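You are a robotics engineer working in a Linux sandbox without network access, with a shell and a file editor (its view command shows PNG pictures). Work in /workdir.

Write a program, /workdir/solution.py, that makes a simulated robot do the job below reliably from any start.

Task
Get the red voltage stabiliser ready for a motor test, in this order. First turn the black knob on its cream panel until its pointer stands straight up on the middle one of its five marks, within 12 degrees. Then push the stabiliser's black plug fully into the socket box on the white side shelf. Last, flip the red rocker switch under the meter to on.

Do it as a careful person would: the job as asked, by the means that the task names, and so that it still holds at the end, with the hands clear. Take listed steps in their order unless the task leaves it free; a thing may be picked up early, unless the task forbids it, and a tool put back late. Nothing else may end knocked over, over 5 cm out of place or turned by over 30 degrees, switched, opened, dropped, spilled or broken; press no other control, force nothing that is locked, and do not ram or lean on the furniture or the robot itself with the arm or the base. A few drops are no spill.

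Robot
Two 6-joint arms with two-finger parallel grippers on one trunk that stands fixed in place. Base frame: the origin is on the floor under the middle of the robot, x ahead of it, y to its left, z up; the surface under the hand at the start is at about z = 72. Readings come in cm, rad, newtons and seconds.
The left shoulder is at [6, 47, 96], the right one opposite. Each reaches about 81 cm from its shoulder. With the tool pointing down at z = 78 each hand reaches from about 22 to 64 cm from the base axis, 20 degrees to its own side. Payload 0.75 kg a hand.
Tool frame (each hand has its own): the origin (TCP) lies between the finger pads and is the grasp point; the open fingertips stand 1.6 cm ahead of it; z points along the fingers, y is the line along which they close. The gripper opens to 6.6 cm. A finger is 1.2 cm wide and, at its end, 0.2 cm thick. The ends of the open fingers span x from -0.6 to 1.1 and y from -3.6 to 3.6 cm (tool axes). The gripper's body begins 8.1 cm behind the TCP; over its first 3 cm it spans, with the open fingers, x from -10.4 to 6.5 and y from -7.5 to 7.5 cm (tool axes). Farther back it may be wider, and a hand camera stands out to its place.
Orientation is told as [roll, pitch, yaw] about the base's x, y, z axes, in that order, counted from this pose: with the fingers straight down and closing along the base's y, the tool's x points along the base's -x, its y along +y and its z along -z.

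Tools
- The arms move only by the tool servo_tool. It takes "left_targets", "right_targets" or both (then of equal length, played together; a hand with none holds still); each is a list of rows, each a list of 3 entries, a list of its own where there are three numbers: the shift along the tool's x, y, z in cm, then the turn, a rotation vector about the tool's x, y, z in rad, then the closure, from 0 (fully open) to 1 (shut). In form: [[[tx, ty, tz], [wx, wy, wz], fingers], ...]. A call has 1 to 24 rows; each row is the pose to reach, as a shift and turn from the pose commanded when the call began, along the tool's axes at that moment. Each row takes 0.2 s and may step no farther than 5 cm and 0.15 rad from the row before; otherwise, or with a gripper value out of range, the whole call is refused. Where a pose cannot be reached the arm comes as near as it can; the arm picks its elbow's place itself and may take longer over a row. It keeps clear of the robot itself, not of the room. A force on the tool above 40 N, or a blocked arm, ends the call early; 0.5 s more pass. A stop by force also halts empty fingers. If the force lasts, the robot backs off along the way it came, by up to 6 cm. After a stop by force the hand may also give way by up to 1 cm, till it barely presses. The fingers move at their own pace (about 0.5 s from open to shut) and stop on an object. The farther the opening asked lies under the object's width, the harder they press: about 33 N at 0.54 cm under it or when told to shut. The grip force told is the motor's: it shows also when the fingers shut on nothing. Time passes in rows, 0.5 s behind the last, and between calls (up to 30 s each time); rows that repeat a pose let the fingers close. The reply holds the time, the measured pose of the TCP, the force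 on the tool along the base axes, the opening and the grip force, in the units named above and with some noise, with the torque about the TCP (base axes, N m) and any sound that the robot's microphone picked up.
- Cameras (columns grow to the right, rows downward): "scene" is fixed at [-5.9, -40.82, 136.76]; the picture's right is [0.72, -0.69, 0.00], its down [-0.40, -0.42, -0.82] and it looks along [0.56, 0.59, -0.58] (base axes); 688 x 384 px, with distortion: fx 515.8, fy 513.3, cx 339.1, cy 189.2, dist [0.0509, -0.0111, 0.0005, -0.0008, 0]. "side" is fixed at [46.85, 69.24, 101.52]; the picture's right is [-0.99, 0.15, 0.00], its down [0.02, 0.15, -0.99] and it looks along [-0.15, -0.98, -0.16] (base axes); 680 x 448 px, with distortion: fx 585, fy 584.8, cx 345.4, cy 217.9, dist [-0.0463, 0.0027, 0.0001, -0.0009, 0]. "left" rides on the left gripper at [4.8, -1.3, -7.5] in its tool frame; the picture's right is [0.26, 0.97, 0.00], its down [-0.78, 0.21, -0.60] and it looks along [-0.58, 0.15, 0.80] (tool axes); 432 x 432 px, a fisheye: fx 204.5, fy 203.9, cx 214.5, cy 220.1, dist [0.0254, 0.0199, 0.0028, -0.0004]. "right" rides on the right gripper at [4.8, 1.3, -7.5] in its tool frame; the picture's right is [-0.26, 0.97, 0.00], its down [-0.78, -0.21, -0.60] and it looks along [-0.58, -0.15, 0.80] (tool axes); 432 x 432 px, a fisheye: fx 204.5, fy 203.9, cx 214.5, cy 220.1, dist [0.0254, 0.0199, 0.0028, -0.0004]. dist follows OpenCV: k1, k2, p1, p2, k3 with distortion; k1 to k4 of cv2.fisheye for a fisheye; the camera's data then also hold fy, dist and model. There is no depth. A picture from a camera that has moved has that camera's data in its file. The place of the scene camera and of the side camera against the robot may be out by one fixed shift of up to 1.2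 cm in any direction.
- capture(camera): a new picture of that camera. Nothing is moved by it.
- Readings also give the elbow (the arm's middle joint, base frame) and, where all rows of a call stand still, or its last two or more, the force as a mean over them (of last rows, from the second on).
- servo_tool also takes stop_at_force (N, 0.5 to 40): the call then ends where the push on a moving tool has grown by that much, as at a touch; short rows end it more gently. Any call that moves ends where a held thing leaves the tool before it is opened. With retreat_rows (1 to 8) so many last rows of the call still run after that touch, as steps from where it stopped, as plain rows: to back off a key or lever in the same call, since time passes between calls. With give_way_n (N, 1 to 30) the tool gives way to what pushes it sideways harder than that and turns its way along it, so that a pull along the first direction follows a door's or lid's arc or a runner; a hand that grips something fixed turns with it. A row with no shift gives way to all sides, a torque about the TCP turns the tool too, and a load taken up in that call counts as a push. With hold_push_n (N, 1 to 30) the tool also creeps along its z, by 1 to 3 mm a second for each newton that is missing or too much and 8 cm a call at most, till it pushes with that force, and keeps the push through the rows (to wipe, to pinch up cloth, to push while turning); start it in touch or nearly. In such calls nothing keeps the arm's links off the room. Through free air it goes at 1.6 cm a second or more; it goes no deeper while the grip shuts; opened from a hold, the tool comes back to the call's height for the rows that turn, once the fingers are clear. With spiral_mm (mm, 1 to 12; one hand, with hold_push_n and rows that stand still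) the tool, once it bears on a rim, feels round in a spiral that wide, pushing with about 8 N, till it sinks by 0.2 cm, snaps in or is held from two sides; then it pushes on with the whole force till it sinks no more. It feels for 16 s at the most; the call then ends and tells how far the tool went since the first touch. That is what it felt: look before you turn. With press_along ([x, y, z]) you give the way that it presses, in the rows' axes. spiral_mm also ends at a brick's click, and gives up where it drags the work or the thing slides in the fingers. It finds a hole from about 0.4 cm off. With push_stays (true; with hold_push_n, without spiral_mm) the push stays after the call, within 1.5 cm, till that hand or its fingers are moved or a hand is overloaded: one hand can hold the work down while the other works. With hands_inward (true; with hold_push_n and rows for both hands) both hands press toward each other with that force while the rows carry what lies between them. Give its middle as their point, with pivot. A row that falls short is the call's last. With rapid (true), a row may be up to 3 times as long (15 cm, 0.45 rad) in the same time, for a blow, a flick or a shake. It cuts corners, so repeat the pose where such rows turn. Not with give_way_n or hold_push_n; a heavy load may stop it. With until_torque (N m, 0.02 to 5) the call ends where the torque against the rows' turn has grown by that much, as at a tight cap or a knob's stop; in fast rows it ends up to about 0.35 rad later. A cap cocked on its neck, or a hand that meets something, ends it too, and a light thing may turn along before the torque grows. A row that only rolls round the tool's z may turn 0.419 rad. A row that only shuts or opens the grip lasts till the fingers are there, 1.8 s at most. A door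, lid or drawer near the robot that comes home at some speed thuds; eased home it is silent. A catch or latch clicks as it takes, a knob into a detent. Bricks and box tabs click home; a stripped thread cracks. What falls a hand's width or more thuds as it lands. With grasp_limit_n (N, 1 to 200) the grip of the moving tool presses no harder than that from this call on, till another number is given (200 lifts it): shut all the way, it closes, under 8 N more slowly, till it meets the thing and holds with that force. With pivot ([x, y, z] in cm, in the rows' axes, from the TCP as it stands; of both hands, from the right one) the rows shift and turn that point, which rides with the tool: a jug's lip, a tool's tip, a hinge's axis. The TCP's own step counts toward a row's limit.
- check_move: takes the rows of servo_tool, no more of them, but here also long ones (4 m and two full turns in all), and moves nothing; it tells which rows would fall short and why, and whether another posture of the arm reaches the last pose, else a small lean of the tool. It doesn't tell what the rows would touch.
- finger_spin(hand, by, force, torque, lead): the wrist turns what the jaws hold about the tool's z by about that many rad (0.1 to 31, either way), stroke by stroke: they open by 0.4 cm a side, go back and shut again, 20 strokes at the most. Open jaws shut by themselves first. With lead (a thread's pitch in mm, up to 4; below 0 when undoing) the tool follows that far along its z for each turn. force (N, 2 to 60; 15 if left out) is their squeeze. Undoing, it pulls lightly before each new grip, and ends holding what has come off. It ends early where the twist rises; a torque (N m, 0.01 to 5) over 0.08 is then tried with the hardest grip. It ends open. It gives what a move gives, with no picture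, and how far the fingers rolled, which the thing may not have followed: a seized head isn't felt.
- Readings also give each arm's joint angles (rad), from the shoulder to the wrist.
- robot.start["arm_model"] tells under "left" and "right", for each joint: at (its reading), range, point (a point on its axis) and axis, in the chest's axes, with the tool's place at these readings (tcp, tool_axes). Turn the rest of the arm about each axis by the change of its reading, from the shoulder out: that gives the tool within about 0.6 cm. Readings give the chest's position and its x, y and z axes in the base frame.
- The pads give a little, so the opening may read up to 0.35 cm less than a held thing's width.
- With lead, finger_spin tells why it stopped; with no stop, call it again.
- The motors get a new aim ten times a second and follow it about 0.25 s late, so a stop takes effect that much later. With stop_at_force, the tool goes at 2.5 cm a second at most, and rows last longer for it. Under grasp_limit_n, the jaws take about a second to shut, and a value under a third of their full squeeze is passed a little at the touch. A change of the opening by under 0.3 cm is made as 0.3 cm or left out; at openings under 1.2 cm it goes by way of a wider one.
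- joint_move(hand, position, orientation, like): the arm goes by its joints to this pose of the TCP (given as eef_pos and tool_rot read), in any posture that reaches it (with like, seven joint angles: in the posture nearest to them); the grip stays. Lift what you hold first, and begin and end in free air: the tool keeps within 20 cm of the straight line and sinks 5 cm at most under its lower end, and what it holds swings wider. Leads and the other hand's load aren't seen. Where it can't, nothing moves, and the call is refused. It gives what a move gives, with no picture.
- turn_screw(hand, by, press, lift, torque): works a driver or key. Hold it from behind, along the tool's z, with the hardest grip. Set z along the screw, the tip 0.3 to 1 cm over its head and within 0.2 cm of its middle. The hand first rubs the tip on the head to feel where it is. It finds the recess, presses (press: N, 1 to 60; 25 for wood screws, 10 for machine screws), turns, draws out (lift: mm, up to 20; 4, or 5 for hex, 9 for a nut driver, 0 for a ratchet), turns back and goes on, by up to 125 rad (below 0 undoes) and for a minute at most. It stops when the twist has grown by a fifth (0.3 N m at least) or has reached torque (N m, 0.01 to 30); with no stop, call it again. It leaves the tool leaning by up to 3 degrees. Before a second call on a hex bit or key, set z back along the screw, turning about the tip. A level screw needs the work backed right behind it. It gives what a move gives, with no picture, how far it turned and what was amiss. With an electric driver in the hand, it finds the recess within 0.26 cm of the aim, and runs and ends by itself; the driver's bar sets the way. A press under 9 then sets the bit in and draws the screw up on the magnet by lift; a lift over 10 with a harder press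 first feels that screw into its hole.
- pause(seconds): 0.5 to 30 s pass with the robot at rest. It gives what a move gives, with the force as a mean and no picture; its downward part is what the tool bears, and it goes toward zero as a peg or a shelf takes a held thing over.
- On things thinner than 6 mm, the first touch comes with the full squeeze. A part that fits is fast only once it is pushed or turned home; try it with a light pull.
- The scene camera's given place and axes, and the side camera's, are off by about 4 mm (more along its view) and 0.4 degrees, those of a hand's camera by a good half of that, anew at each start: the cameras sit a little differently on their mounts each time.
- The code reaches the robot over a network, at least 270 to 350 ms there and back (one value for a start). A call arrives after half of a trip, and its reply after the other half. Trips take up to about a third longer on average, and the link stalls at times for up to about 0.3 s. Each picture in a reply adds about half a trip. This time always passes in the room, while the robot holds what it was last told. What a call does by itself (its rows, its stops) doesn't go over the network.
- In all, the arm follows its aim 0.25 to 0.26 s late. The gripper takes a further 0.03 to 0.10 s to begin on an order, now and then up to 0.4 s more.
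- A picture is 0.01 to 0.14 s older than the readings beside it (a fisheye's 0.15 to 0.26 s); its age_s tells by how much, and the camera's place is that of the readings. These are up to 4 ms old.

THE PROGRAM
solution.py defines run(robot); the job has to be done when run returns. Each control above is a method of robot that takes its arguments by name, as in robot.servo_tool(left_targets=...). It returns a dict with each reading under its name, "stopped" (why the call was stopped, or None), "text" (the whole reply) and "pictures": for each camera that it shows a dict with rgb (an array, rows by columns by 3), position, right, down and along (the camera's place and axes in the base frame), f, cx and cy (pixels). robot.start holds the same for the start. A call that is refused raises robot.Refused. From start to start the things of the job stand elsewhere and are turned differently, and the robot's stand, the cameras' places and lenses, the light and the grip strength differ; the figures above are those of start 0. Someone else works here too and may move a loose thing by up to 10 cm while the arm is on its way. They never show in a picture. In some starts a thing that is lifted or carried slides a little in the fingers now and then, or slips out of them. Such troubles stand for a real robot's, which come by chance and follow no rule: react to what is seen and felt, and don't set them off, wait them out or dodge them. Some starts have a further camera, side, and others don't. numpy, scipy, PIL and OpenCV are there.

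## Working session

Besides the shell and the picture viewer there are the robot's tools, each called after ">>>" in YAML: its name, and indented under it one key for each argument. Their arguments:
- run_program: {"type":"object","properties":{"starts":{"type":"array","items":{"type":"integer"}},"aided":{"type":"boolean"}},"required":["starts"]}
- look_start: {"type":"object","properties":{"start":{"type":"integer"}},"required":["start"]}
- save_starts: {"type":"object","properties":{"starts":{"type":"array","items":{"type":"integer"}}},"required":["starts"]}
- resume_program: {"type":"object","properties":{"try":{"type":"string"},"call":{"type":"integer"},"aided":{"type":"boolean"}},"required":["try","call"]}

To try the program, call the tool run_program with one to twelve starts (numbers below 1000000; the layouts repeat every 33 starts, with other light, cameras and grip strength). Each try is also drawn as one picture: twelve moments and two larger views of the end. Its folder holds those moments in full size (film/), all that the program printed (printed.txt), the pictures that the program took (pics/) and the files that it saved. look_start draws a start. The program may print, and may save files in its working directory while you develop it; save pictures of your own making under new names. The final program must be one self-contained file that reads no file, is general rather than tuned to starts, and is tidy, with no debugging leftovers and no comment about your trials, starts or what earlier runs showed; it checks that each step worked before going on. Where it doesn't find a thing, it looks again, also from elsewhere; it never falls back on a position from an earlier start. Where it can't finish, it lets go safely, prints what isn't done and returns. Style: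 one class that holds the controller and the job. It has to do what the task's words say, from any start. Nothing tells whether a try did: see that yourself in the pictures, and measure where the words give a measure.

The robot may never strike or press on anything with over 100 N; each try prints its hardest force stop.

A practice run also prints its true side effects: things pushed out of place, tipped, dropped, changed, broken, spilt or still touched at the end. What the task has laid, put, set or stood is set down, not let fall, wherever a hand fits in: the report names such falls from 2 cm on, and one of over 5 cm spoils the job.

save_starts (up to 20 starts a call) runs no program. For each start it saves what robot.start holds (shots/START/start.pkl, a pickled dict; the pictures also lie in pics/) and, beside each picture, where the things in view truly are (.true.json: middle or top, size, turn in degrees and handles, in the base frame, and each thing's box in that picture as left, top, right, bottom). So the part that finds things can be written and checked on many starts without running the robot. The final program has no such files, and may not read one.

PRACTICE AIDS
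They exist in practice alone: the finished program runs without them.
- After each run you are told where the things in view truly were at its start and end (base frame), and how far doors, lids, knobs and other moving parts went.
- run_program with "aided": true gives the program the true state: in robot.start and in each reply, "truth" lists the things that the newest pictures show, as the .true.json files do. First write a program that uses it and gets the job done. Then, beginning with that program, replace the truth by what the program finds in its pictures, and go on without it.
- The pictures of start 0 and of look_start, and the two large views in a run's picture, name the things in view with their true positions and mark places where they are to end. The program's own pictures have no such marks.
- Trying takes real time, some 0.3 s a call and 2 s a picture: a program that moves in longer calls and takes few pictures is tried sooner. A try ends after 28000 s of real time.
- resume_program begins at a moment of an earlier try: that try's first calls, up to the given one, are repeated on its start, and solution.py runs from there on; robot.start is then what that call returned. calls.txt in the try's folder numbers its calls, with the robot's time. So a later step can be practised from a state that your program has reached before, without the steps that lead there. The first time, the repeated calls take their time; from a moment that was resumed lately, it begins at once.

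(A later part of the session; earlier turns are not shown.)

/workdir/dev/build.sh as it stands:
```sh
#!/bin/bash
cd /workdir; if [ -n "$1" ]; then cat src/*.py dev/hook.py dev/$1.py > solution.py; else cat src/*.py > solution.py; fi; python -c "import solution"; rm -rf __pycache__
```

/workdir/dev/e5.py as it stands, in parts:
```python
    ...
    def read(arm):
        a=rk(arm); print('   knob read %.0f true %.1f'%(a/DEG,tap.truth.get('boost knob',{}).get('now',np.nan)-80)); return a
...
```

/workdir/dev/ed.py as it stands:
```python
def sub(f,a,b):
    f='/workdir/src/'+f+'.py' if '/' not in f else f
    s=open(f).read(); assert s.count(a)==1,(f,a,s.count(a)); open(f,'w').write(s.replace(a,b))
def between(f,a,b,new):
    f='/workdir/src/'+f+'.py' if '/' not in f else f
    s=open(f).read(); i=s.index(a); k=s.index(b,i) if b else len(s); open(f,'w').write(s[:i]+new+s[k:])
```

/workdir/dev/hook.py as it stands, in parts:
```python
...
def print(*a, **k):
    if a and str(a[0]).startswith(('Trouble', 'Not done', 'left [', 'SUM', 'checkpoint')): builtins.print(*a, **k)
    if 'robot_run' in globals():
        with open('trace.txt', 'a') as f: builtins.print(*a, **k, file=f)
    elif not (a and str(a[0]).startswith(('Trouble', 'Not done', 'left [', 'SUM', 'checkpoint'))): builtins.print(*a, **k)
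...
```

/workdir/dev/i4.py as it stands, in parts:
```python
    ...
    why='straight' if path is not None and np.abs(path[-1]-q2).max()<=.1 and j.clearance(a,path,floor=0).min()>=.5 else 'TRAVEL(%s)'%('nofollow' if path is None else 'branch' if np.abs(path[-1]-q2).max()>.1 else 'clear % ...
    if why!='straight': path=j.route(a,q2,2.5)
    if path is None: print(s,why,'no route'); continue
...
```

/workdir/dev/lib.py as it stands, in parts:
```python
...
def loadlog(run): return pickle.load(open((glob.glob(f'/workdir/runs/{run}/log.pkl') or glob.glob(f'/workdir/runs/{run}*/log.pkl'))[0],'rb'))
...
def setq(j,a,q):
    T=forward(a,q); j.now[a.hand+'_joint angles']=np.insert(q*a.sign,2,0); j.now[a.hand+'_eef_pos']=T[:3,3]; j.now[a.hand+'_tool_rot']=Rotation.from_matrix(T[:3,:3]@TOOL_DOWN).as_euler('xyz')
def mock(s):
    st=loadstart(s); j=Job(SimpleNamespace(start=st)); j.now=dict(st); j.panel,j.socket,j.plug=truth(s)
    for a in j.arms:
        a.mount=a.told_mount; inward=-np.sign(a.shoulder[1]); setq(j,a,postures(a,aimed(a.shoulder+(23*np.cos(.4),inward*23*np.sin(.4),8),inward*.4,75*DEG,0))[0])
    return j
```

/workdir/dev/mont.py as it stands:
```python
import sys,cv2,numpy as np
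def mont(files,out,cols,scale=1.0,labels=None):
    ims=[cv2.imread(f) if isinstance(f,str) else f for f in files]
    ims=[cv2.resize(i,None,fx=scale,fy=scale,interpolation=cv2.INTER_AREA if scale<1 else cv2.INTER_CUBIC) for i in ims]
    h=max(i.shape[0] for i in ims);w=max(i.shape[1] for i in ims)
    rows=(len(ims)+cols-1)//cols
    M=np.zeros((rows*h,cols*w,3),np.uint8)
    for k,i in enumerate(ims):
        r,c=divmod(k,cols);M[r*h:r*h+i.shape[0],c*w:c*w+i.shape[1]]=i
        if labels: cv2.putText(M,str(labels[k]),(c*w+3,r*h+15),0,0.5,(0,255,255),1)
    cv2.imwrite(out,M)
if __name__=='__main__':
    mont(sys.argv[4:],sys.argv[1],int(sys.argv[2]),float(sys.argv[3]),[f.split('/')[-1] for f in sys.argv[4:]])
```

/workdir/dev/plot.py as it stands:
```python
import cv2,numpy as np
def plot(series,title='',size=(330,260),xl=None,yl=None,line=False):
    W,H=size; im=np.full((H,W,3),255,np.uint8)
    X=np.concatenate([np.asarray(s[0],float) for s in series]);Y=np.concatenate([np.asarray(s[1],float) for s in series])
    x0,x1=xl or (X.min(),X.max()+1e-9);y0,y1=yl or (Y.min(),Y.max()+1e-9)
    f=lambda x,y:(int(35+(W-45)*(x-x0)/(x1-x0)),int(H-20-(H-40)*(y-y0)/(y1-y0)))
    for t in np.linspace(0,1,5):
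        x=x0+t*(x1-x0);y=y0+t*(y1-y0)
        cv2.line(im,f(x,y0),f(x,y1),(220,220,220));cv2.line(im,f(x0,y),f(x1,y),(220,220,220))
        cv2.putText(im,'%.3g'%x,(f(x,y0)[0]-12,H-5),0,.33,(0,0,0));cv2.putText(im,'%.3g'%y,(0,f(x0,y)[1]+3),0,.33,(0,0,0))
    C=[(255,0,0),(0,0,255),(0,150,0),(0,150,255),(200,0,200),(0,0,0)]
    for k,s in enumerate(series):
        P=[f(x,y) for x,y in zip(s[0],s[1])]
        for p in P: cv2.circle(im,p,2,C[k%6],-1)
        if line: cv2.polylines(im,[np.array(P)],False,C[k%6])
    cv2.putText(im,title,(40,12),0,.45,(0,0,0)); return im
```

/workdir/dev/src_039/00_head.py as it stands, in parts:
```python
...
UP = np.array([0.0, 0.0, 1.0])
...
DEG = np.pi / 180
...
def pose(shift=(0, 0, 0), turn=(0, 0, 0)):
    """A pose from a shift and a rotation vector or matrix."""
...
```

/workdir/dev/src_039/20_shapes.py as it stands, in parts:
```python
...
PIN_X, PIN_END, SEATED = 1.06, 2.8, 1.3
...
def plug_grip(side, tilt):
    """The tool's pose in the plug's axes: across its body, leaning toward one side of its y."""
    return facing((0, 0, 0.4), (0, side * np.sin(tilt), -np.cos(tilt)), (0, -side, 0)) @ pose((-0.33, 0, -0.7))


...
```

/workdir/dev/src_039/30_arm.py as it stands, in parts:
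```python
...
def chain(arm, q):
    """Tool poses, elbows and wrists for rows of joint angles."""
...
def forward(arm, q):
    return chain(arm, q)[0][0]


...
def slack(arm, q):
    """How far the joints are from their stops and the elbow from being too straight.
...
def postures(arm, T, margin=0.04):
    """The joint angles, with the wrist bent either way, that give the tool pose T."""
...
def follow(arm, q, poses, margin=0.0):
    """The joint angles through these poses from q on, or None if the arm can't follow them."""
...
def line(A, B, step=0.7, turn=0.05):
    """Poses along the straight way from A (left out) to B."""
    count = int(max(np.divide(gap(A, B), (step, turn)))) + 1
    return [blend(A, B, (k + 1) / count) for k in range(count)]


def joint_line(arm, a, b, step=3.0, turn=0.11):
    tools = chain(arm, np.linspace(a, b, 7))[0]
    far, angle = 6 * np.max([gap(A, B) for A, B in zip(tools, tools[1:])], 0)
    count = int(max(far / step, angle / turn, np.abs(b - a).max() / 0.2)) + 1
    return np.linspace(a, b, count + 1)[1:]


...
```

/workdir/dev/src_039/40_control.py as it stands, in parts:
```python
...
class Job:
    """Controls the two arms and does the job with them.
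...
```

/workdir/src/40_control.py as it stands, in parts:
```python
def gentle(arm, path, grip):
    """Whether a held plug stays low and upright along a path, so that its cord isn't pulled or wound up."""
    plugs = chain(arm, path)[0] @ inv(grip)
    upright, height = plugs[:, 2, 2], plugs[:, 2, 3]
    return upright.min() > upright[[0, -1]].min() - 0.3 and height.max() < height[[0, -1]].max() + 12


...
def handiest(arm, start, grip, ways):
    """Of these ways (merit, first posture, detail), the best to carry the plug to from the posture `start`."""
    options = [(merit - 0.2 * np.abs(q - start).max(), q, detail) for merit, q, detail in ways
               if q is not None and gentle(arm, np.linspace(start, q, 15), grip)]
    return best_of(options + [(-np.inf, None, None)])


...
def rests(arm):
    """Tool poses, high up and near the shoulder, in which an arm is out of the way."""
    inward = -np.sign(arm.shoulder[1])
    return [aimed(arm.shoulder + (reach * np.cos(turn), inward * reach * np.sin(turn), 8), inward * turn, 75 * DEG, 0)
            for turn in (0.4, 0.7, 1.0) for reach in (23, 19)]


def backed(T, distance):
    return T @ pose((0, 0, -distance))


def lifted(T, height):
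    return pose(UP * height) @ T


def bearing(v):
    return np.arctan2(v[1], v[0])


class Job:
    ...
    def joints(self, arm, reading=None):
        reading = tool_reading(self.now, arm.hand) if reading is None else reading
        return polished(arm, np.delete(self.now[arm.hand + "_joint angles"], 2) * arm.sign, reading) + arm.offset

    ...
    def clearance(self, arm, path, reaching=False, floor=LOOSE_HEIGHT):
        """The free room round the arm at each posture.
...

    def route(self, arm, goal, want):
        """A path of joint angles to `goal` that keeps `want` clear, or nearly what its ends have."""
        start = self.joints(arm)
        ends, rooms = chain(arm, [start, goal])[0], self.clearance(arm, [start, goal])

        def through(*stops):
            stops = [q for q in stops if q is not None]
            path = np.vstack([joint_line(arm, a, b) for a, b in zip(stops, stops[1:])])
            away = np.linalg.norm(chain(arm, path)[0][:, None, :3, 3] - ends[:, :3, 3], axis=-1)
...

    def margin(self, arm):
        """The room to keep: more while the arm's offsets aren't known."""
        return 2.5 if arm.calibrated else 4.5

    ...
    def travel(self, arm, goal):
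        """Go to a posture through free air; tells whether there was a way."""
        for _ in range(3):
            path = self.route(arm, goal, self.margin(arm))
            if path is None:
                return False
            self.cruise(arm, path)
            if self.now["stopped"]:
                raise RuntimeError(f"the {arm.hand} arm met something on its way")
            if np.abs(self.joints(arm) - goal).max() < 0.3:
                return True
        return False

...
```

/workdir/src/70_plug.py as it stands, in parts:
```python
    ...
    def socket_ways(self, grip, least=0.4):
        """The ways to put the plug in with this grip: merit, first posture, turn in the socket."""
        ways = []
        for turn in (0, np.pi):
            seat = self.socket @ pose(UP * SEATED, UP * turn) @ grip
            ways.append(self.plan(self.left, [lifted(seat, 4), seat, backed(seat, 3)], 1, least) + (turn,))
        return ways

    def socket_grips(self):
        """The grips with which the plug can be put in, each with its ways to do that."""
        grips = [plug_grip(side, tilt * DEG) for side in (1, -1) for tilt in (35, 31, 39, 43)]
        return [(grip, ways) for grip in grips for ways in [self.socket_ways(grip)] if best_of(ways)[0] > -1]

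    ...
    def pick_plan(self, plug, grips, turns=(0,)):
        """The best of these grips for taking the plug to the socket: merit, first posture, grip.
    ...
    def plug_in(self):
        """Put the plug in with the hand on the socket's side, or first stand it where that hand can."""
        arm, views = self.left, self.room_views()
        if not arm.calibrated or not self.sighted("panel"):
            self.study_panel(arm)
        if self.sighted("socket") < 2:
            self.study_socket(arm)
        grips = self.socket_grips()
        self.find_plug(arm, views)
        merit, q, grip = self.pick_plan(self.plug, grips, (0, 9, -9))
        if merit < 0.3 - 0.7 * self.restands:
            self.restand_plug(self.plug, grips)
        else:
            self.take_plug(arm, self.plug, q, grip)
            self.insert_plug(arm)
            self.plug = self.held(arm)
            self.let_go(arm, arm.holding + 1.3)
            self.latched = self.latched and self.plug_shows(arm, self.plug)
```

```bash
cd /workdir && python - <<'EOF'
exec(open('dev/ed.py').read())
sub('src/40_control.py','''    options = [(merit - 0.2 * np.abs(q - start).max(), q, detail) for merit, q, detail in ways
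               if q is not None and gentle(arm, np.linspace(start, q, 15), grip)]''','''    options = [(merit - 0.1 * np.abs(q - start).max() - 0.3 * (q[4] * start[4] < 0), q, detail)
               for merit, q, detail in ways if q is not None and gentle(arm, np.linspace(start, q, 15), grip)]''')
sub('src/70_plug.py','merit < 0.3 - 0.7 * self.restands','merit < -0.9 - self.restands')
EOF
python dev/i4.py 17 19 23 29; cat > dev/i5.py <<'EOF'
exec(open('dev/lib.py').read())
j=mock(17); a=j.left
for side in (1,-1):
  for tilt in (28,31,35,39):
    g=plug_grip(side,tilt*DEG)
    for turn in (0,np.pi):
        seat=j.socket@pose(UP*SEATED,UP*turn)@g
        print(side,tilt,'az %.0f'%(bearing(seat[:3,2])/DEG),[(q.round(1),round(slack(a,q),2),j.clearance(a,q,True,1)[0].round(1)) for q in postures(a,seat,-9)])
    if side==1: print('   ways',[(round(m,1),q if q is None else q.round(1)) for m,q,t in j.socket_ways(g)])
rng=np.random.default_rng(0); P,S,G=j.panel,j.socket,j.plug
for k in range(14):
    j.panel=pose(rng.normal(size=3)*(.15,.15,.05))@P; j.socket=pose(rng.normal(size=3)*(.15,.15,.1))@S; G2=pose(rng.normal(size=3)*(.15,.15,.1))@G@pose(turn=UP*rng.normal()*.05)
    a.offset=rng.normal(size=6)*.02
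    m,q,g=j.pick_plan(G2,j.socket_grips(),(0,9,-9)); print(round(m,2),q if q is None else (q.round(1),round(np.arccos(-g[2,2])/DEG),g[2,3].round(2)))
EOF
python dev/i5.py
```

```text
17 -0.3 up   tilt 31 side 1 az  165 ->   -0 [-0.2  1.2  2.9] [-0.9 -0.3  0.4] TRAVEL(nofollow) zmax 84 tiltmax 12 yaw 190 minbend 0.01 cl 0.7
19  1.5 back tilt 39 side 1 az -117 ->   -0 [-0.9  0.8  1.8] [ 1.3  0.5 -1.9] TRAVEL(nofollow) zmax 89 tiltmax 28 yaw 117 minbend 0.48 cl 1.7
23  0.7 back tilt 35 side 1 az    6 ->  -54 [ 0.7  1.1 -1.6] [-0.5  0.4  0.8] TRAVEL(clear 0.2) zmax 83 tiltmax 19 yaw -60 minbend 0.42 cl 0.2
29  0.2 back tilt 39 side 1 az  -22 ->  -54 [ 0.7  0.8 -1.3] [-0.7  0.3  1. ] straight zmax 79 tiltmax 0 yaw -30 minbend 0.20 cl 0.8
1 28 az 180 [(array([-0.2,  0.5,  2.1, -0.1,  1. ,  3. ]), np.float64(0.03), np.float64(0.7)), (array([-0.2,  0.5,  2.1,  3. , -1. , -0.1]), np.float64(0.02), np.float64(0.7))]
1 28 az -0 [(array([-0.4,  0.3,  2.8,  2.6,  0.4, -3. ]), np.float64(0.03), np.float64(0.2)), (array([-0.4,  0.3,  2.8, -0.5, -0.4,  0.1]), np.float64(0.35), np.float64(0.2))]
   ways [(-inf, None), (-inf, None)]
1 31 az 180 [(array([-0.2,  0.5,  2.1, -0.1,  1.1,  3. ]), np.float64(0.03), np.float64(1.2)), (array([-0.2,  0.5,  2.1,  3. , -1.1, -0.1]), np.float64(0.03), np.float64(1.2))]
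1 31 az -0 [(array([-0.4,  0.3,  2.8,  2.6,  0.5, -3.1]), np.float64(-0.03), np.float64(0.7)), (array([-0.4,  0.3,  2.8, -0.5, -0.5,  0.1]), np.float64(0.32), np.float64(0.7))]
   ways [(-inf, None), (np.float64(0.3), array([-0.4,  0. ,  2.8, -0.9, -0.3,  0.4]))]
1 35 az 180 [(array([-0.2,  0.6,  2. , -0.1,  1.2,  3. ]), np.float64(0.02), np.float64(1.1)), (array([-0.2,  0.6,  2. ,  3. , -1.2, -0.1]), np.float64(0.03), np.float64(1.1))]
1 35 az -0 [(array([-0.5,  0.3,  2.8,  2.7,  0.6,  3.1]), np.float64(-0.07), np.float64(1.3)), (array([-0.5,  0.3,  2.8, -0.5, -0.6, -0. ]), np.float64(0.29), np.float64(1.3))]
   ways [(-inf, None), (np.float64(0.7), array([-0.5,  0.1,  2.8, -0.7, -0.4,  0.3]))]
1 39 az 180 [(array([-0.2,  0.6,  2. , -0.1,  1.2,  3. ]), np.float64(0.02), np.float64(1.0)), (array([-0.2,  0.6,  2. ,  3. , -1.2, -0.1]), np.float64(0.03), np.float64(1.0))]
1 39 az -0 [(array([-0.5,  0.4,  2.8,  2.7,  0.8,  3.1]), np.float64(-0.01), np.float64(1.9)), (array([-0.5,  0.4,  2.8, -0.5, -0.8, -0.1]), np.float64(0.26), np.float64(1.9))]
   ways [(-inf, None), (np.float64(0.2), array([-0.5,  0.1,  2.9, -0.6, -0.6,  0.1]))]
-1 28 az -0 [(array([-0.4,  0.3,  2.8,  2.6,  0.4, -3. ]), np.float64(0.03), np.float64(0.2)), (array([-0.4,  0.3,  2.8, -0.5, -0.4,  0.1]), np.float64(0.35), np.float64(0.2))]
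-1 28 az 180 [(array([-0.2,  0.5,  2.1, -0.1,  1. ,  3. ]), np.float64(0.03), np.float64(0.7)), (array([-0.2,  0.5,  2.1,  3. , -1. , -0.1]), np.float64(0.02), np.float64(0.7))]
-1 31 az -0 [(array([-0.4,  0.3,  2.8,  2.6,  0.5, -3.1]), np.float64(-0.03), np.float64(0.7)), (array([-0.4,  0.3,  2.8, -0.5, -0.5,  0.1]), np.float64(0.32), np.float64(0.7))]
-1 31 az 180 [(array([-0.2,  0.5,  2.1, -0.1,  1.1,  3. ]), np.float64(0.03), np.float64(1.2)), (array([-0.2,  0.5,  2.1,  3. , -1.1, -0.1]), np.float64(0.03), np.float64(1.2))]
-1 35 az -0 [(array([-0.5,  0.3,  2.8,  2.7,  0.6,  3.1]), np.float64(-0.07), np.float64(1.3)), (array([-0.5,  0.3,  2.8, -0.5, -0.6, -0. ]), np.float64(0.29), np.float64(1.3))]
-1 35 az 180 [(array([-0.2,  0.6,  2. , -0.1,  1.2,  3. ]), np.float64(0.02), np.float64(1.1)), (array([-0.2,  0.6,  2. ,  3. , -1.2, -0.1]), np.float64(0.03), np.float64(1.1))]
-1 39 az -0 [(array([-0.5,  0.4,  2.8,  2.7,  0.8,  3.1]), np.float64(-0.01), np.float64(1.9)), (array([-0.5,  0.4,  2.8, -0.5, -0.8, -0.1]), np.float64(0.26), np.float64(1.9))]
-1 39 az 180 [(array([-0.2,  0.6,  2. , -0.1,  1.2,  3. ]), np.float64(0.02), np.float64(1.0)), (array([-0.2,  0.6,  2. ,  3. , -1.2, -0.1]), np.float64(0.03), np.float64(1.0))]
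-0.48 (array([-0.7,  0.5,  1.9, -0.2,  1.3,  2.9]), 31, np.float64(1.17))
-0.35 (array([-0.6,  0.5,  1.9, -0.2,  1.3,  2.9]), 31, np.float64(1.17))
-0.52 (array([-0.7,  0.5,  1.9, -0.2,  1.3,  2.9]), 31, np.float64(1.17))
-0.19 (array([-0.6,  0.5,  1.9, -0.2,  1.3,  2.9]), 31, np.float64(1.17))
-0.04 (array([-0.7,  0.5,  1.9, -0.2,  1.3,  2.9]), 31, np.float64(1.17))
-0.26 (array([-0.6,  0.5,  1.9, -0.2,  1.3,  2.8]), 31, np.float64(1.17))
-0.27 (array([-0.7,  0.5,  1.9, -0.2,  1.3,  2.9]), 31, np.float64(1.17))
-0.3 (array([-0.6,  0.5,  1.9, -0.2,  1.3,  2.9]), 31, np.float64(1.17))
-0.32 (array([-0.6,  0.5,  1.9, -0.2,  1.3,  2.8]), 31, np.float64(1.17))
-0.4 (array([-0.7,  0.5,  1.9, -0.2,  1.3,  2.9]), 31, np.float64(1.17))
-0.23 (array([-0.6,  0.5,  1.9, -0.2,  1.3,  2.8]), 31, np.float64(1.17))
-0.54 (array([-0.6,  0.5,  1.9, -0.2,  1.3,  2.9]), 31, np.float64(1.17))
-0.28 (array([-0.7,  0.5,  1.9, -0.2,  1.3,  2.9]), 31, np.float64(1.17))
-0.33 (array([-0.7,  0.5,  1.9, -0.2,  1.3,  2.9]), 31, np.float64(1.17))
```

```bash
cd /workdir && dev/build.sh w
```

```text
(no output)
```

>>> run_program:
  starts: [347,380,413,333]

```text
start 347: the program ran to its end; ended at 215 s after 65 calls; force stops 0; side effects: none; picture: runs/041_start347/film.png
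truly, at the start (base frame, cm): boost knob middle [40.1, 12.3, 79.6], turned to 0.0 degrees (shut 0.0, open 160.0); stabiliser plug middle [28.6, 25.7, 74.0], turned 75.0 degrees; socket middle [31.0, 40.0, 72.5], turned 90.0 degrees; stabiliser switch middle [39.5, 23.9, 75.6], turned to -12.0 degrees (shut -12.0, open 12.0); insulation film square middle [40.7, -15.0, 72.0], its own corners [[42.3, -14.7, 72.0], [40.5, -13.3, 72.0], [39.1, -15.3, 72.0], [41.0, -16.6, 72.0]], 100% lying open; purple slot pick middle [47.7, 5.1, 73.0], turned -175.0 degrees; bearing cup middle [51.5, -2.2, 72.8], turned 90.0 degrees; insulation film square middle [40.7, -18.6, 72.0], its own corners [[42.4, -18.8, 72.0], [40.9, -16.9, 72.0], [39.1, -18.4, 72.0], [40.5, -20.2, 72.0]], 100% lying open; insulation film square middle [44.5, -15.8, 72.0], its own corners [[45.8, -16.8, 72.0], [45.6, -14.6, 72.0], [43.2, -14.7, 72.0], [43.4, -17.0, 72.0]], 100% lying open; stabiliser cord middle [42.9, 32.4, 71.8]; insulation film square middle [44.5, -19.4, 72.0], its own corners [[45.4, -20.8, 72.0], [45.9, -18.5, 72.0], [43.6, -18.0, 72.0], [43.1, -20.2, 72.0]], 100% lying open; wooden tool handle middle [54.7, 3.6, 73.3], turned -168.0 degrees; insulation film square middle [40.7, -22.2, 72.0], its own corners [[42.2, -22.8, 72.0], [41.4, -20.7, 72.0], [39.2, -21.5, 72.0], [40.0, -23.7, 72.0]], 100% lying open; voltage stabiliser middle [55.1, 17.9, 80.6], turned 95.0 degrees; insulation film square middle [44.5, -23.0, 72.0], its own corners [[45.0, -24.6, 72.0], [46.1, -22.6, 72.0], [44.0, -21.4, 72.0], [42.9, -23.4, 72.0]], 100% lying open; ball bearing middle [42.3, -27.3, 72.5], turned 90.0 degrees
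truly, at the end (base frame, cm): boost knob middle [40.1, 12.3, 79.6], turned to 80.0 degrees (shut 0.0, open 160.0); stabiliser plug middle [28.6, 25.7, 74.0], turned 75.0 degrees; socket middle [31.0, 40.0, 72.5], turned 90.0 degrees; stabiliser switch middle [39.5, 23.9, 75.6], turned to -12.0 degrees (shut -12.0, open 12.0); fibre slot wedge middle [40.8, -36.1, 72.1], turned 104.0 degrees; shallow liner tin middle [43.5, -44.0, 73.1], turned 90.0 degrees; ball bearing middle [43.5, -31.5, 72.5], turned 90.0 degrees; fibre slot wedge middle [44.6, -36.1, 72.1], turned 88.0 degrees; ball bearing middle [42.3, -27.3, 72.5], turned 90.0 degrees; fibre slot wedge middle [46.5, -36.5, 72.1], turned 80.0 degrees; stabiliser cord middle [42.9, 32.4, 71.8]; insulation film square middle [40.7, -22.2, 72.0], its own corners [[42.2, -22.8, 72.0], [41.4, -20.7, 72.0], [39.2, -21.5, 72.0], [40.0, -23.7, 72.0]], 100% lying open; insulation film square middle [44.5, -23.0, 72.0], its own corners [[45.0, -24.6, 72.0], [46.1, -22.6, 72.0], [44.0, -21.4, 72.0], [42.9, -23.4, 72.0]], 100% lying open; insulation film square middle [40.7, -18.6, 72.0], its own corners [[42.4, -18.8, 72.0], [40.9, -16.9, 72.0], [39.1, -18.4, 72.0], [40.5, -20.2, 72.0]], 100% lying open; wiping rag middle [43.4, -57.7, 72.3], its own corners [[49.5, -64.0, 72.3], [48.4, -51.2, 72.3], [37.7, -51.5, 72.4], [38.7, -64.4, 72.3]], 100% lying open; insulation film square middle [44.5, -19.4, 72.0], its own corners [[45.4, -20.8, 72.0], [45.9, -18.5, 72.0], [43.6, -18.0, 72.0], [43.1, -20.2, 72.0]], 100% lying open
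truly, parts that move: boost knob turns from 0 (shut) to 160 (open) degrees: 0 at the start, 0 to 80.2 on the way, 80 at the end; stabiliser switch turns from -12 (shut) to 12 (open) degrees: -12 at the start, -12 to -12 on the way, -12 at the end; voltmeter needle turns from 0 (shut) to 90 (open) degrees: -0 at the start, -0 to -0 on the way, -0 at the end; lighter button slides from 0 (shut) to 4 (open) mm: -0 at the start, -0 to -0 on the way, -0 at the end
Trouble: there is no way to the plug
Trouble: there is no way to the plug
Trouble: there is no way to the plug
Not done: the plug isn't in
Not done: the switch isn't on
SUM {'turn_knob': 2, 'find_plug': 3, 'confirm_plug': 3, 'restand_plug': 0, 'take_plug': 3, 'push_plug': 0, 'press_rocker': 0}

start 380: the program ran to its end; ended at 220 s after 70 calls; force stops 0; side effects: none; picture: runs/041_start380/film.png
truly, at the start (base frame, cm): boost knob middle [40.1, 12.3, 79.6], turned to 0.0 degrees (shut 0.0, open 160.0); stabiliser plug middle [28.6, 25.6, 74.0], turned 75.0 degrees; socket middle [31.0, 40.0, 72.5], turned 90.0 degrees; stabiliser switch middle [39.5, 23.9, 75.6], turned to -12.0 degrees (shut -12.0, open 12.0); wiping rag middle [43.4, -57.7, 72.3], its own corners [[49.5, -64.1, 72.3], [48.4, -51.2, 72.3], [37.6, -51.5, 72.4], [38.7, -64.4, 72.3]], 100% lying open; shallow liner tin middle [43.5, -44.0, 73.1], turned 90.0 degrees; fan rotor middle [52.6, -50.5, 74.3], turned -180.0 degrees; rewound round stator middle [57.0, -57.0, 73.8], turned 90.0 degrees; steel varnish cup middle [43.5, -73.0, 75.1], turned 90.0 degrees; fibre slot wedge middle [42.7, -36.5, 72.1], turned 96.0 degrees; fibre slot wedge middle [40.8, -36.1, 72.1], turned 104.0 degrees; fibre slot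 wedge middle [44.6, -36.1, 72.1], turned 88.0 degrees; fibre slot wedge middle [46.5, -36.5, 72.1], turned 80.0 degrees; motor shell middle [58.0, -71.0, 73.4], turned 90.0 degrees; ball bearing middle [43.5, -31.5, 72.5], turned 90.0 degrees; open varnish tin middle [43.5, -84.0, 76.3], turned 90.0 degrees
truly, at the end (base frame, cm): boost knob middle [40.1, 12.3, 79.6], turned to 80.0 degrees (shut 0.0, open 160.0); stabiliser plug middle [28.6, 25.6, 74.0], turned 75.0 degrees; socket middle [31.0, 40.0, 72.5], turned 90.0 degrees; stabiliser switch middle [39.5, 23.9, 75.6], turned to -12.0 degrees (shut -12.0, open 12.0); fibre slot wedge middle [40.8, -36.1, 72.1], turned 104.0 degrees; shallow liner tin middle [43.5, -44.0, 73.1], turned 90.0 degrees; ball bearing middle [43.5, -31.5, 72.5], turned 90.0 degrees; ball bearing middle [42.3, -27.3, 72.5], turned 90.0 degrees; stabiliser cord middle [42.9, 32.4, 71.8]; insulation film square middle [40.7, -22.2, 72.0], its own corners [[42.2, -22.8, 72.0], [41.4, -20.7, 72.0], [39.2, -21.6, 72.0], [40.0, -23.7, 72.0]], 100% lying open; insulation film square middle [44.5, -23.0, 72.0], its own corners [[45.0, -24.6, 72.0], [46.1, -22.6, 72.0], [44.0, -21.4, 72.0], [42.9, -23.4, 72.0]], 100% lying open; insulation film square middle [40.7, -18.6, 72.0], its own corners [[42.4, -18.8, 72.0], [40.9, -17.0, 72.0], [39.0, -18.4, 72.0], [40.5, -20.2, 72.0]], 100% lying open; wiping rag middle [43.4, -57.7, 72.3], its own corners [[49.5, -64.1, 72.3], [48.4, -51.2, 72.3], [37.6, -51.5, 72.4], [38.7, -64.4, 72.3]], 100% lying open; insulation film square middle [44.5, -19.4, 72.0], its own corners [[45.4, -20.8, 72.0], [45.9, -18.5, 72.0], [43.6, -18.0, 72.0], [43.1, -20.2, 72.0]], 100% lying open; voltage stabiliser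 middle [55.1, 17.8, 80.6], turned 95.0 degrees; insulation film square middle [40.7, -15.0, 72.0], its own corners [[42.3, -14.7, 72.0], [40.4, -13.4, 72.0], [39.1, -15.3, 72.0], [41.0, -16.6, 72.0]], 100% lying open
truly, parts that move: boost knob turns from 0 (shut) to 160 (open) degrees: 0 at the start, 0 to 80 on the way, 80 at the end; stabiliser switch turns from -12 (shut) to 12 (open) degrees: -12 at the start, -12 to -12 on the way, -12 at the end; lighter button slides from 0 (shut) to 4 (open) mm: -0 at the start, -0 to -0 on the way, -0 at the end; voltmeter needle turns from 0 (shut) to 90 (open) degrees: -0 at the start, -0 to -0 on the way, -0 at the end
Trouble: there is no way to the plug
Trouble: there is no way to the plug
Trouble: there is no way to the plug
Not done: the plug isn't in
Not done: the switch isn't on
SUM {'turn_knob': 2, 'find_plug': 3, 'confirm_plug': 3, 'restand_plug': 0, 'take_plug': 3, 'push_plug': 0, 'press_rocker': 0}

start 413: the program ran to its end; ended at 214 s after 67 calls; force stops 0; side effects: none; picture: runs/041_start413/film.png
truly, at the start (base frame, cm): boost knob middle [40.1, 12.3, 79.6], turned to 0.0 degrees (shut 0.0, open 160.0); stabiliser plug middle [28.6, 25.6, 74.0], turned 75.0 degrees; socket middle [31.0, 40.0, 72.5], turned 90.0 degrees; stabiliser switch middle [39.5, 23.9, 75.6], turned to -12.0 degrees (shut -12.0, open 12.0); purple slot pick middle [47.7, 5.1, 73.0], turned -175.0 degrees; insulation film square middle [40.7, -15.0, 72.0], its own corners [[42.3, -14.7, 72.0], [40.4, -13.4, 72.0], [39.1, -15.3, 72.0], [41.0, -16.6, 72.0]], 100% lying open; bearing cup middle [51.5, -2.2, 72.8], turned 90.0 degrees; insulation film square middle [44.5, -15.8, 72.0],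 its own corners [[45.8, -16.9, 72.0], [45.6, -14.6, 72.0], [43.2, -14.7, 72.0], [43.4, -17.0, 72.0]], 100% lying open; insulation film square middle [40.7, -18.6, 72.0], its own corners [[42.4, -18.8, 72.0], [40.9, -17.0, 72.0], [39.0, -18.4, 72.0], [40.5, -20.2, 72.0]], 100% lying open; voltage stabiliser middle [55.1, 17.8, 80.6], turned 95.0 degrees; wooden tool handle middle [54.7, 3.6, 73.3], turned -169.0 degrees; insulation film square middle [44.5, -19.4, 72.0], its own corners [[45.4, -20.8, 72.0], [45.9, -18.5, 72.0], [43.6, -18.0, 72.0], [43.1, -20.2, 72.0]], 100% lying open; insulation film square middle [40.7, -22.2, 72.0], its own corners [[42.2, -22.8, 72.0], [41.4, -20.7, 72.0], [39.2, -21.6, 72.0], [40.0, -23.7, 72.0]], 100% lying open; insulation film square middle [44.5, -23.0, 72.0], its own corners [[45.0, -24.6, 72.0], [46.1, -22.6, 72.0], [44.0, -21.4, 72.0], [42.9, -23.4, 72.0]], 100% lying open; stabiliser cord middle [42.9, 32.4, 71.8]; ball bearing middle [42.3, -27.3, 72.5], turned 90.0 degrees
truly, at the end (base frame, cm): boost knob middle [40.1, 12.2, 79.6], turned to 80.0 degrees (shut 0.0, open 160.0); stabiliser plug middle [28.6, 25.6, 74.0], turned 75.0 degrees; socket middle [31.0, 40.0, 72.5], turned 90.0 degrees; stabiliser switch middle [39.5, 23.8, 75.6], turned to -12.0 degrees (shut -12.0, open 12.0); fibre slot wedge middle [40.8, -36.1, 72.1], turned 104.0 degrees; fibre slot wedge middle [42.7, -36.5, 72.1], turned 96.0 degrees; shallow liner tin middle [43.5, -44.0, 73.1], turned 90.0 degrees; ball bearing middle [43.5, -31.5, 72.5], turned 90.0 degrees; fibre slot wedge middle [44.6, -36.1, 72.1], turned 88.0 degrees; ball bearing middle [42.3, -27.3, 72.5], turned 90.0 degrees; fibre slot wedge middle [46.5, -36.5,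 72.1], turned 80.0 degrees; stabiliser cord middle [42.9, 32.4, 71.8]; insulation film square middle [40.7, -22.2, 72.0], its own corners [[42.2, -22.8, 72.0], [41.4, -20.7, 72.0], [39.2, -21.6, 72.0], [40.0, -23.7, 72.0]], 100% lying open; insulation film square middle [44.5, -23.0, 72.0], its own corners [[45.0, -24.6, 72.0], [46.1, -22.6, 72.0], [44.0, -21.4, 72.0], [42.9, -23.4, 72.0]], 100% lying open; insulation film square middle [40.7, -18.6, 72.0], its own corners [[42.4, -18.8, 72.0], [40.9, -17.0, 72.0], [39.0, -18.4, 72.0], [40.5, -20.2, 72.0]], 100% lying open; wiping rag middle [43.4, -57.7, 72.3], its own corners [[49.5, -64.1, 72.3], [48.4, -51.2, 72.3], [37.6, -51.5, 72.4], [38.7, -64.4, 72.3]], 100% lying open
truly, parts that move: boost knob turns from 0 (shut) to 160 (open) degrees: 0 at the start, 0 to 81.6 on the way, 80 at the end; stabiliser switch turns from -12 (shut) to 12 (open) degrees: -12 at the start, -12 to -12 on the way, -12 at the end; lighter button slides from 0 (shut) to 4 (open) mm: -0 at the start, -0 to -0 on the way, -0 at the end; voltmeter needle turns from 0 (shut) to 90 (open) degrees: -0 at the start, -0 to -0 on the way, -0 at the end
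Trouble: there is no way to the plug
Trouble: there is no way to the plug
Trouble: there is no way to the plug
Not done: the plug isn't in
Not done: the switch isn't on
SUM {'turn_knob': 2, 'find_plug': 3, 'confirm_plug': 3, 'restand_plug': 0, 'take_plug': 3, 'push_plug': 0, 'press_rocker': 0}

start 333: the program ran to its end; ended at 331 s after 119 calls; force stops 0; side effects: none; picture: runs/041_start333/film.png
truly, at the start (base frame, cm): boost knob middle [47.6, -16.1, 79.6], turned to 0.0 degrees (shut 0.0, open 160.0); stabiliser plug middle [39.3, -1.9, 74.0], turned 123.0 degrees; socket middle [60.8, 9.9, 72.5], turned 45.0 degrees; stabiliser switch middle [55.4, -7.6, 75.6], turned to -12.0 degrees (shut -12.0, open 12.0); purple slot pick middle [48.0, -26.6, 73.0], turned 140.0 degrees; bearing cup middle [45.5, -34.5, 72.8], turned 45.0 degrees; voltage stabiliser middle [62.2, -22.8, 80.6], turned 50.0 degrees; insulation film square middle [28.8, -35.9, 72.0], its own corners [[30.2, -36.8, 72.0], [29.8, -34.5, 72.0], [27.4, -34.9, 72.0], [27.8, -37.2, 72.0]], 100% lying open; wooden tool handle middle [51.8, -32.6, 73.3], turned 146.0 degrees; insulation film square middle [30.9, -39.1, 72.0], its own corners [[31.0, -40.8, 72.0], [32.6, -39.0, 72.0], [30.7, -37.5, 72.0], [29.2, -39.2, 72.0]], 100% lying open; insulation film square middle [26.2, -38.4, 72.0], its own corners [[27.3, -39.7, 72.0], [27.6, -37.4, 72.0], [25.2, -37.1, 72.0], [24.9, -39.4, 72.0]], 100% lying open; stabiliser cord middle [59.9, 0.6, 72.3]; insulation film square middle [28.3, -41.7, 72.0], its own corners [[28.0, -43.3, 72.0], [30.0, -42.1, 72.0], [28.7, -40.0, 72.0], [26.7, -41.2, 72.0]], 100% lying open; insulation film square middle [23.7, -40.9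, 72.0], its own corners [[24.3, -42.5, 72.0], [25.2, -40.4, 72.0], [23.1, -39.4, 72.0], [22.1, -41.5, 72.0]], 100% lying open; insulation film square middle [25.8, -44.2, 72.0], its own corners [[25.0, -45.7, 72.0], [27.2, -45.1, 72.0], [26.6, -42.7, 72.0], [24.4, -43.3, 72.0]], 100% lying open; capacitor with a cream lead middle [59.3, -37.6, 73.5], turned 146.0 degrees
truly, at the end (base frame, cm): boost knob middle [47.6, -16.1, 79.6], turned to 80.0 degrees (shut 0.0, open 160.0); stabiliser plug middle [61.5, 9.2, 73.9], turned 45.0 degrees; socket middle [60.8, 9.9, 72.5], turned 45.0 degrees; stabiliser switch middle [55.4, -7.6, 75.8], turned to 12.0 degrees (shut -12.0, open 12.0); insulation film square middle [26.2, -38.4, 72.0], its own corners [[27.3, -39.7, 72.0], [27.6, -37.4, 72.0], [25.2, -37.1, 72.0], [24.9, -39.4, 72.0]], 100% lying open; insulation film square middle [28.8, -35.9, 72.0], its own corners [[30.2, -36.8, 72.0], [29.8, -34.5, 72.0], [27.4, -34.9, 72.0], [27.8, -37.2, 72.0]], 100% lying open; insulation film square middle [28.3, -41.7, 72.0], its own corners [[28.0, -43.3, 72.0], [30.0, -42.1, 72.0], [28.7, -40.0, 72.0], [26.7, -41.2, 72.0]], 100% lying open; insulation film square middle [30.9, -39.1, 72.0], its own corners [[31.0, -40.8, 72.0], [32.6, -39.0, 72.0], [30.7, -37.5, 72.0], [29.2, -39.2, 72.0]], 100% lying open; insulation film square middle [23.7, -40.9, 72.0], its own corners [[24.3, -42.5, 72.0], [25.2, -40.4, 72.0], [23.1, -39.4, 72.0], [22.1, -41.5, 72.0]], 100% lying open; insulation film square middle [25.8, -44.2, 72.0], its own corners [[25.0, -45.7, 72.0], [27.2, -45.1, 72.0], [26.6, -42.7, 72.0], [24.4, -43.3, 72.0]], 100% lying open; ball bearing middle [21.2, -45.7, 72.5], turned 45.0 degrees; ball bearing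 middle [19.1, -49.5, 72.5], turned 45.0 degrees; bearing cup middle [45.5, -34.5, 72.8], turned 45.0 degrees; fibre slot wedge middle [17.7, -55.2, 72.1], turned 35.0 degrees; small motor rotor middle [48.4, -47.9, 74.0], turned 107.0 degrees; purple slot pick middle [48.0, -26.6, 73.0], turned 140.0 degrees
truly, parts that move: boost knob turns from 0 (shut) to 160 (open) degrees: 0 at the start, 0 to 84.5 on the way, 80 at the end; stabiliser switch turns from -12 (shut) to 12 (open) degrees: -12 at the start, -12 to 12 on the way, 12 at the end; voltmeter needle turns from 0 (shut) to 90 (open) degrees: -0 at the start, -0 to 64.6 on the way, 64.6 at the end; small counter wheel turns from 0 (shut) to 360 (open) degrees: 0 at the start, 0 to 0 on the way, 0 at the end
SUM {'turn_knob': 2, 'find_plug': 2, 'confirm_plug': 2, 'restand_plug': 1, 'take_plug': 2, 'push_plug': 1, 'press_rocker': 1}
```

```bash
cd /workdir && cat > dev/i6.py <<'EOF'
exec(open('dev/lib.py').read())
j=mock(17); a=j.left; a.calibrated=True
m,q,g=j.pick_plan(j.plug,j.socket_grips(),(0,9,-9)); T=forward(a,q)
print(j.clearance(a,q))
for h in range(0,16,2):
    p=follow(a,q,line(T,lifted(T,h+.01),2),0.03); print(h,None if p is None else (p[-1].round(2),j.clearance(a,p[-1]).round(1)))
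setq(j,a,np.array([-.6,.3,2.5,1,.4,-1]))
for want in (2.5,2,1.5,1.2):
    t=time.time(); p=j.route(a,q,want); print(want,None if p is None else len(p),time.time()-t)
EOF
python dev/i6.py
```

```text
[1.88]
0 (array([-0.65,  0.47,  1.91, -0.2 ,  1.27,  2.87]), array([1.9]))
2 (array([-0.65,  0.43,  1.9 , -0.2 ,  1.32,  2.86]), array([1.9]))
4 (array([-0.65,  0.38,  1.89, -0.2 ,  1.38,  2.85]), array([1.9]))
6 (array([-0.65,  0.34,  1.88, -0.2 ,  1.43,  2.84]), array([2.6]))
8 (array([-0.65,  0.3 ,  1.86, -0.19,  1.49,  2.82]), array([3.9]))
10 (array([-0.65,  0.27,  1.83, -0.19,  1.55,  2.81]), array([5.6]))
12 (array([-0.65,  0.24,  1.8 , -0.19,  1.61,  2.8 ]), array([7.4]))
14 (array([-0.65,  0.21,  1.77, -0.19,  1.67,  2.79]), array([9.3]))
2.5 34 0.01495814323425293
2 34 0.01498866081237793
1.5 34 0.015611410140991211
1.2 34 0.03195452690124512
```

```bash
cd /workdir && cat >> dev/lib.py <<'EOF'
def fromlog(run,call):
    L=loadlog(run); C=[l for l in L if 'call' in l]; e=L[-1]; j=Job(SimpleNamespace(start=C[0]['rep'])); j.panel,j.socket=e['panel'],e['socket']
    for a,o,m in zip(j.arms,e['offset'],e['mount']): a.offset,a.mount,a.calibrated=o,m,True
    k=call
    while 'left_joint angles' not in C[k]['rep']: k-=1
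    j.now=dict(C[k]['rep']); i=[n for n,l in enumerate(L) if l is C[call]][0]; i2=[n for n,l in enumerate(L) if l is C[min(call+1,len(C)-1)]][0]
    f=[l for l in L[:i2] if l.get('fit')=='plug_shape']
    if f: j.plug=max(f[-4:],key=lambda l:l['q'])['T']
    return j
EOF
grep -v "fit#" runs/041_start347/trace.txt | head -20; cat > dev/i7.py <<'EOF'
exec(open('dev/lib.py').read())
j=fromlog(sys.argv[1],int(sys.argv[2])); a=j.left; print(j.plug[:3,3],bearing(j.plug[:3,0])/DEG,j.joints(a),j.clearance(a,j.joints(a)),a.offset)
m,q,g=j.pick_plan(j.plug,j.socket_grips(),(0,9,-9)); T=forward(a,q)
print(m,q,j.clearance(a,q))
for h in range(0,16,2):
    p=follow(a,q,line(T,lifted(T,h+.01),2),0.03); print(h,None if p is None else (p[-1].round(2),j.clearance(a,p[-1]).round(1)))
for want in (2.5,2,1.5,1.2):
    t=time.time(); p=j.route(a,q,want); print(want,None if p is None else len(p),time.time()-t)
EOF
python dev/i7.py 041_start347 43
```

```text
> survey call 0
> set_knob call 2
> turn_knob left 0.72 call 7
> turn_knob left 0.7 call 17
> plug_in call 28
> find_plug left call 34
> confirm_plug left call 36
> take_plug left call 40
Trouble: there is no way to the plug
> survey call 43
> plug_in call 43
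> find_plug left call 45
> confirm_plug left call 47
> take_plug left call 51
Trouble: there is no way to the plug
> survey call 54
> plug_in call 54
> find_plug left call 56
> confirm_plug left call 58
> take_plug left call 62
[28.07 25.15 74.51] 73.34721077529534 [-0.7  -0.59  2.21 -0.    1.28  0.  ] [7.39] [-0.   -0.   -0.   -0.05 -0.02  0.  ]
0.187301795983421 [-0.66  0.48  1.9  -0.2   1.24  2.88] [1.74]
0 (array([-0.66,  0.48,  1.9 , -0.2 ,  1.24,  2.88]), array([1.7]))
2 (array([-0.66,  0.43,  1.89, -0.19,  1.3 ,  2.87]), array([1.7]))
4 (array([-0.66,  0.39,  1.88, -0.19,  1.35,  2.86]), array([1.8]))
6 (array([-0.66,  0.35,  1.87, -0.19,  1.41,  2.85]), array([2.4]))
8 (array([-0.66,  0.31,  1.85, -0.19,  1.46,  2.84]), array([3.8]))
10 (array([-0.66,  0.28,  1.82, -0.19,  1.52,  2.83]), array([5.5]))
12 (array([-0.66,  0.24,  1.79, -0.19,  1.58,  2.82]), array([7.3]))
14 (array([-0.66,  0.22,  1.76, -0.19,  1.64,  2.81]), array([9.2]))
2.5 None 2.7747652530670166
2 None 4.460088729858398
1.5 27 0.025069475173950195
1.2 27 0.018085479736328125
```

```bash
cd /workdir && python - <<'EOF'
exec(open('dev/ed.py').read())
between('40_control','    def route(','    def margin','''    def route(self, arm, goal):
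        """A path of joint angles to `goal` that keeps its margin, or half of it, or nearly what its ends have."""
        def raised_from(q, back, up):
            path = follow(arm, q, line(forward(arm, q), lifted(backed(forward(arm, q), back), up), 2), 0.03)
            return None if path is None or back + up == 0 else path[-1]

        start = self.joints(arm)
        ends, rooms = chain(arm, [start, goal])[0], self.clearance(arm, [start, goal])
        lifts = [(0, 0), (5, 0), (3, 5), (0, 10), (6, 12)]
        ways = [(first, via, last) for via in [None] + postures(arm, rests(arm)[0])[:1]
                for first, last in sorted(itertools.product(lifts, lifts), key=np.sum)]
        vias = (start + goal) / 2 + np.linspace(0.1, 0.6, 150)[:, None] * np.random.default_rng(0).normal(size=(150, 6))
        ways += [((4, 2), via, (4, 2)) for via in vias if slack(arm, via) > 0.05]
        for part, (first, via, last) in itertools.product((1, 0.5), ways):
            stops = [q for q in (start, raised_from(start, *first), via, raised_from(goal, *last), goal) if q is not None]
            path = np.vstack([joint_line(arm, a, b) for a, b in zip(stops, stops[1:])])
            away = np.linalg.norm(chain(arm, path)[0][:, None, :3, 3] - ends[:, :3, 3], axis=-1)
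            need = np.minimum((rooms - 0.3 + 0.15 * part * away).min(1), part * self.margin(arm))
            if (self.clearance(arm, path) >= need).all():
                if not arm.holding or gentle(arm, np.vstack([start, path]), self.grip):
                    return path
        return None

''')
sub('40_control','self.route(arm, goal, self.margin(arm))','self.route(arm, goal)')
sub('70_plug','''        if merit < -0.9 - self.restands:''','''        if merit < -0.9 - self.restands or self.route(arm, q) is None:''')
for f in ('i4','i6','i7'):
    s=open(f'dev/{f}.py').read().replace('j.route(a,q2,2.5)','j.route(a,q2)').replace('j.route(a,q,want)','j.route(a,q)').replace('(2.5,2,1.5,1.2)','(0,)'); open(f'dev/{f}.py','w').write(s)
EOF
python dev/i7.py 041_start347 43 | tail -1; python dev/i7.py 041_start347 40 | tail -1;  python dev/i4.py 17 19 23; dev/build.sh w
```

```text
0 27 4.442862033843994
0 None 5.544291257858276
17 -0.3 up   tilt 31 side 1 az  165 ->   -0 [-0.2  1.2  2.9] [-0.9 -0.3  0.4] TRAVEL(nofollow) zmax 84 tiltmax 12 yaw 190 minbend 0.01 cl 0.7
19  1.5 back tilt 39 side 1 az -117 ->   -0 [-0.9  0.8  1.8] [ 1.3  0.5 -1.9] TRAVEL(nofollow) zmax 89 tiltmax 28 yaw 117 minbend 0.48 cl 1.7
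23  0.7 back tilt 35 side 1 az    6 ->  -54 [ 0.7  1.1 -1.6] [-0.5  0.4  0.8] TRAVEL(clear 0.2) zmax 83 tiltmax 19 yaw -60 minbend 0.42 cl 0.2
```

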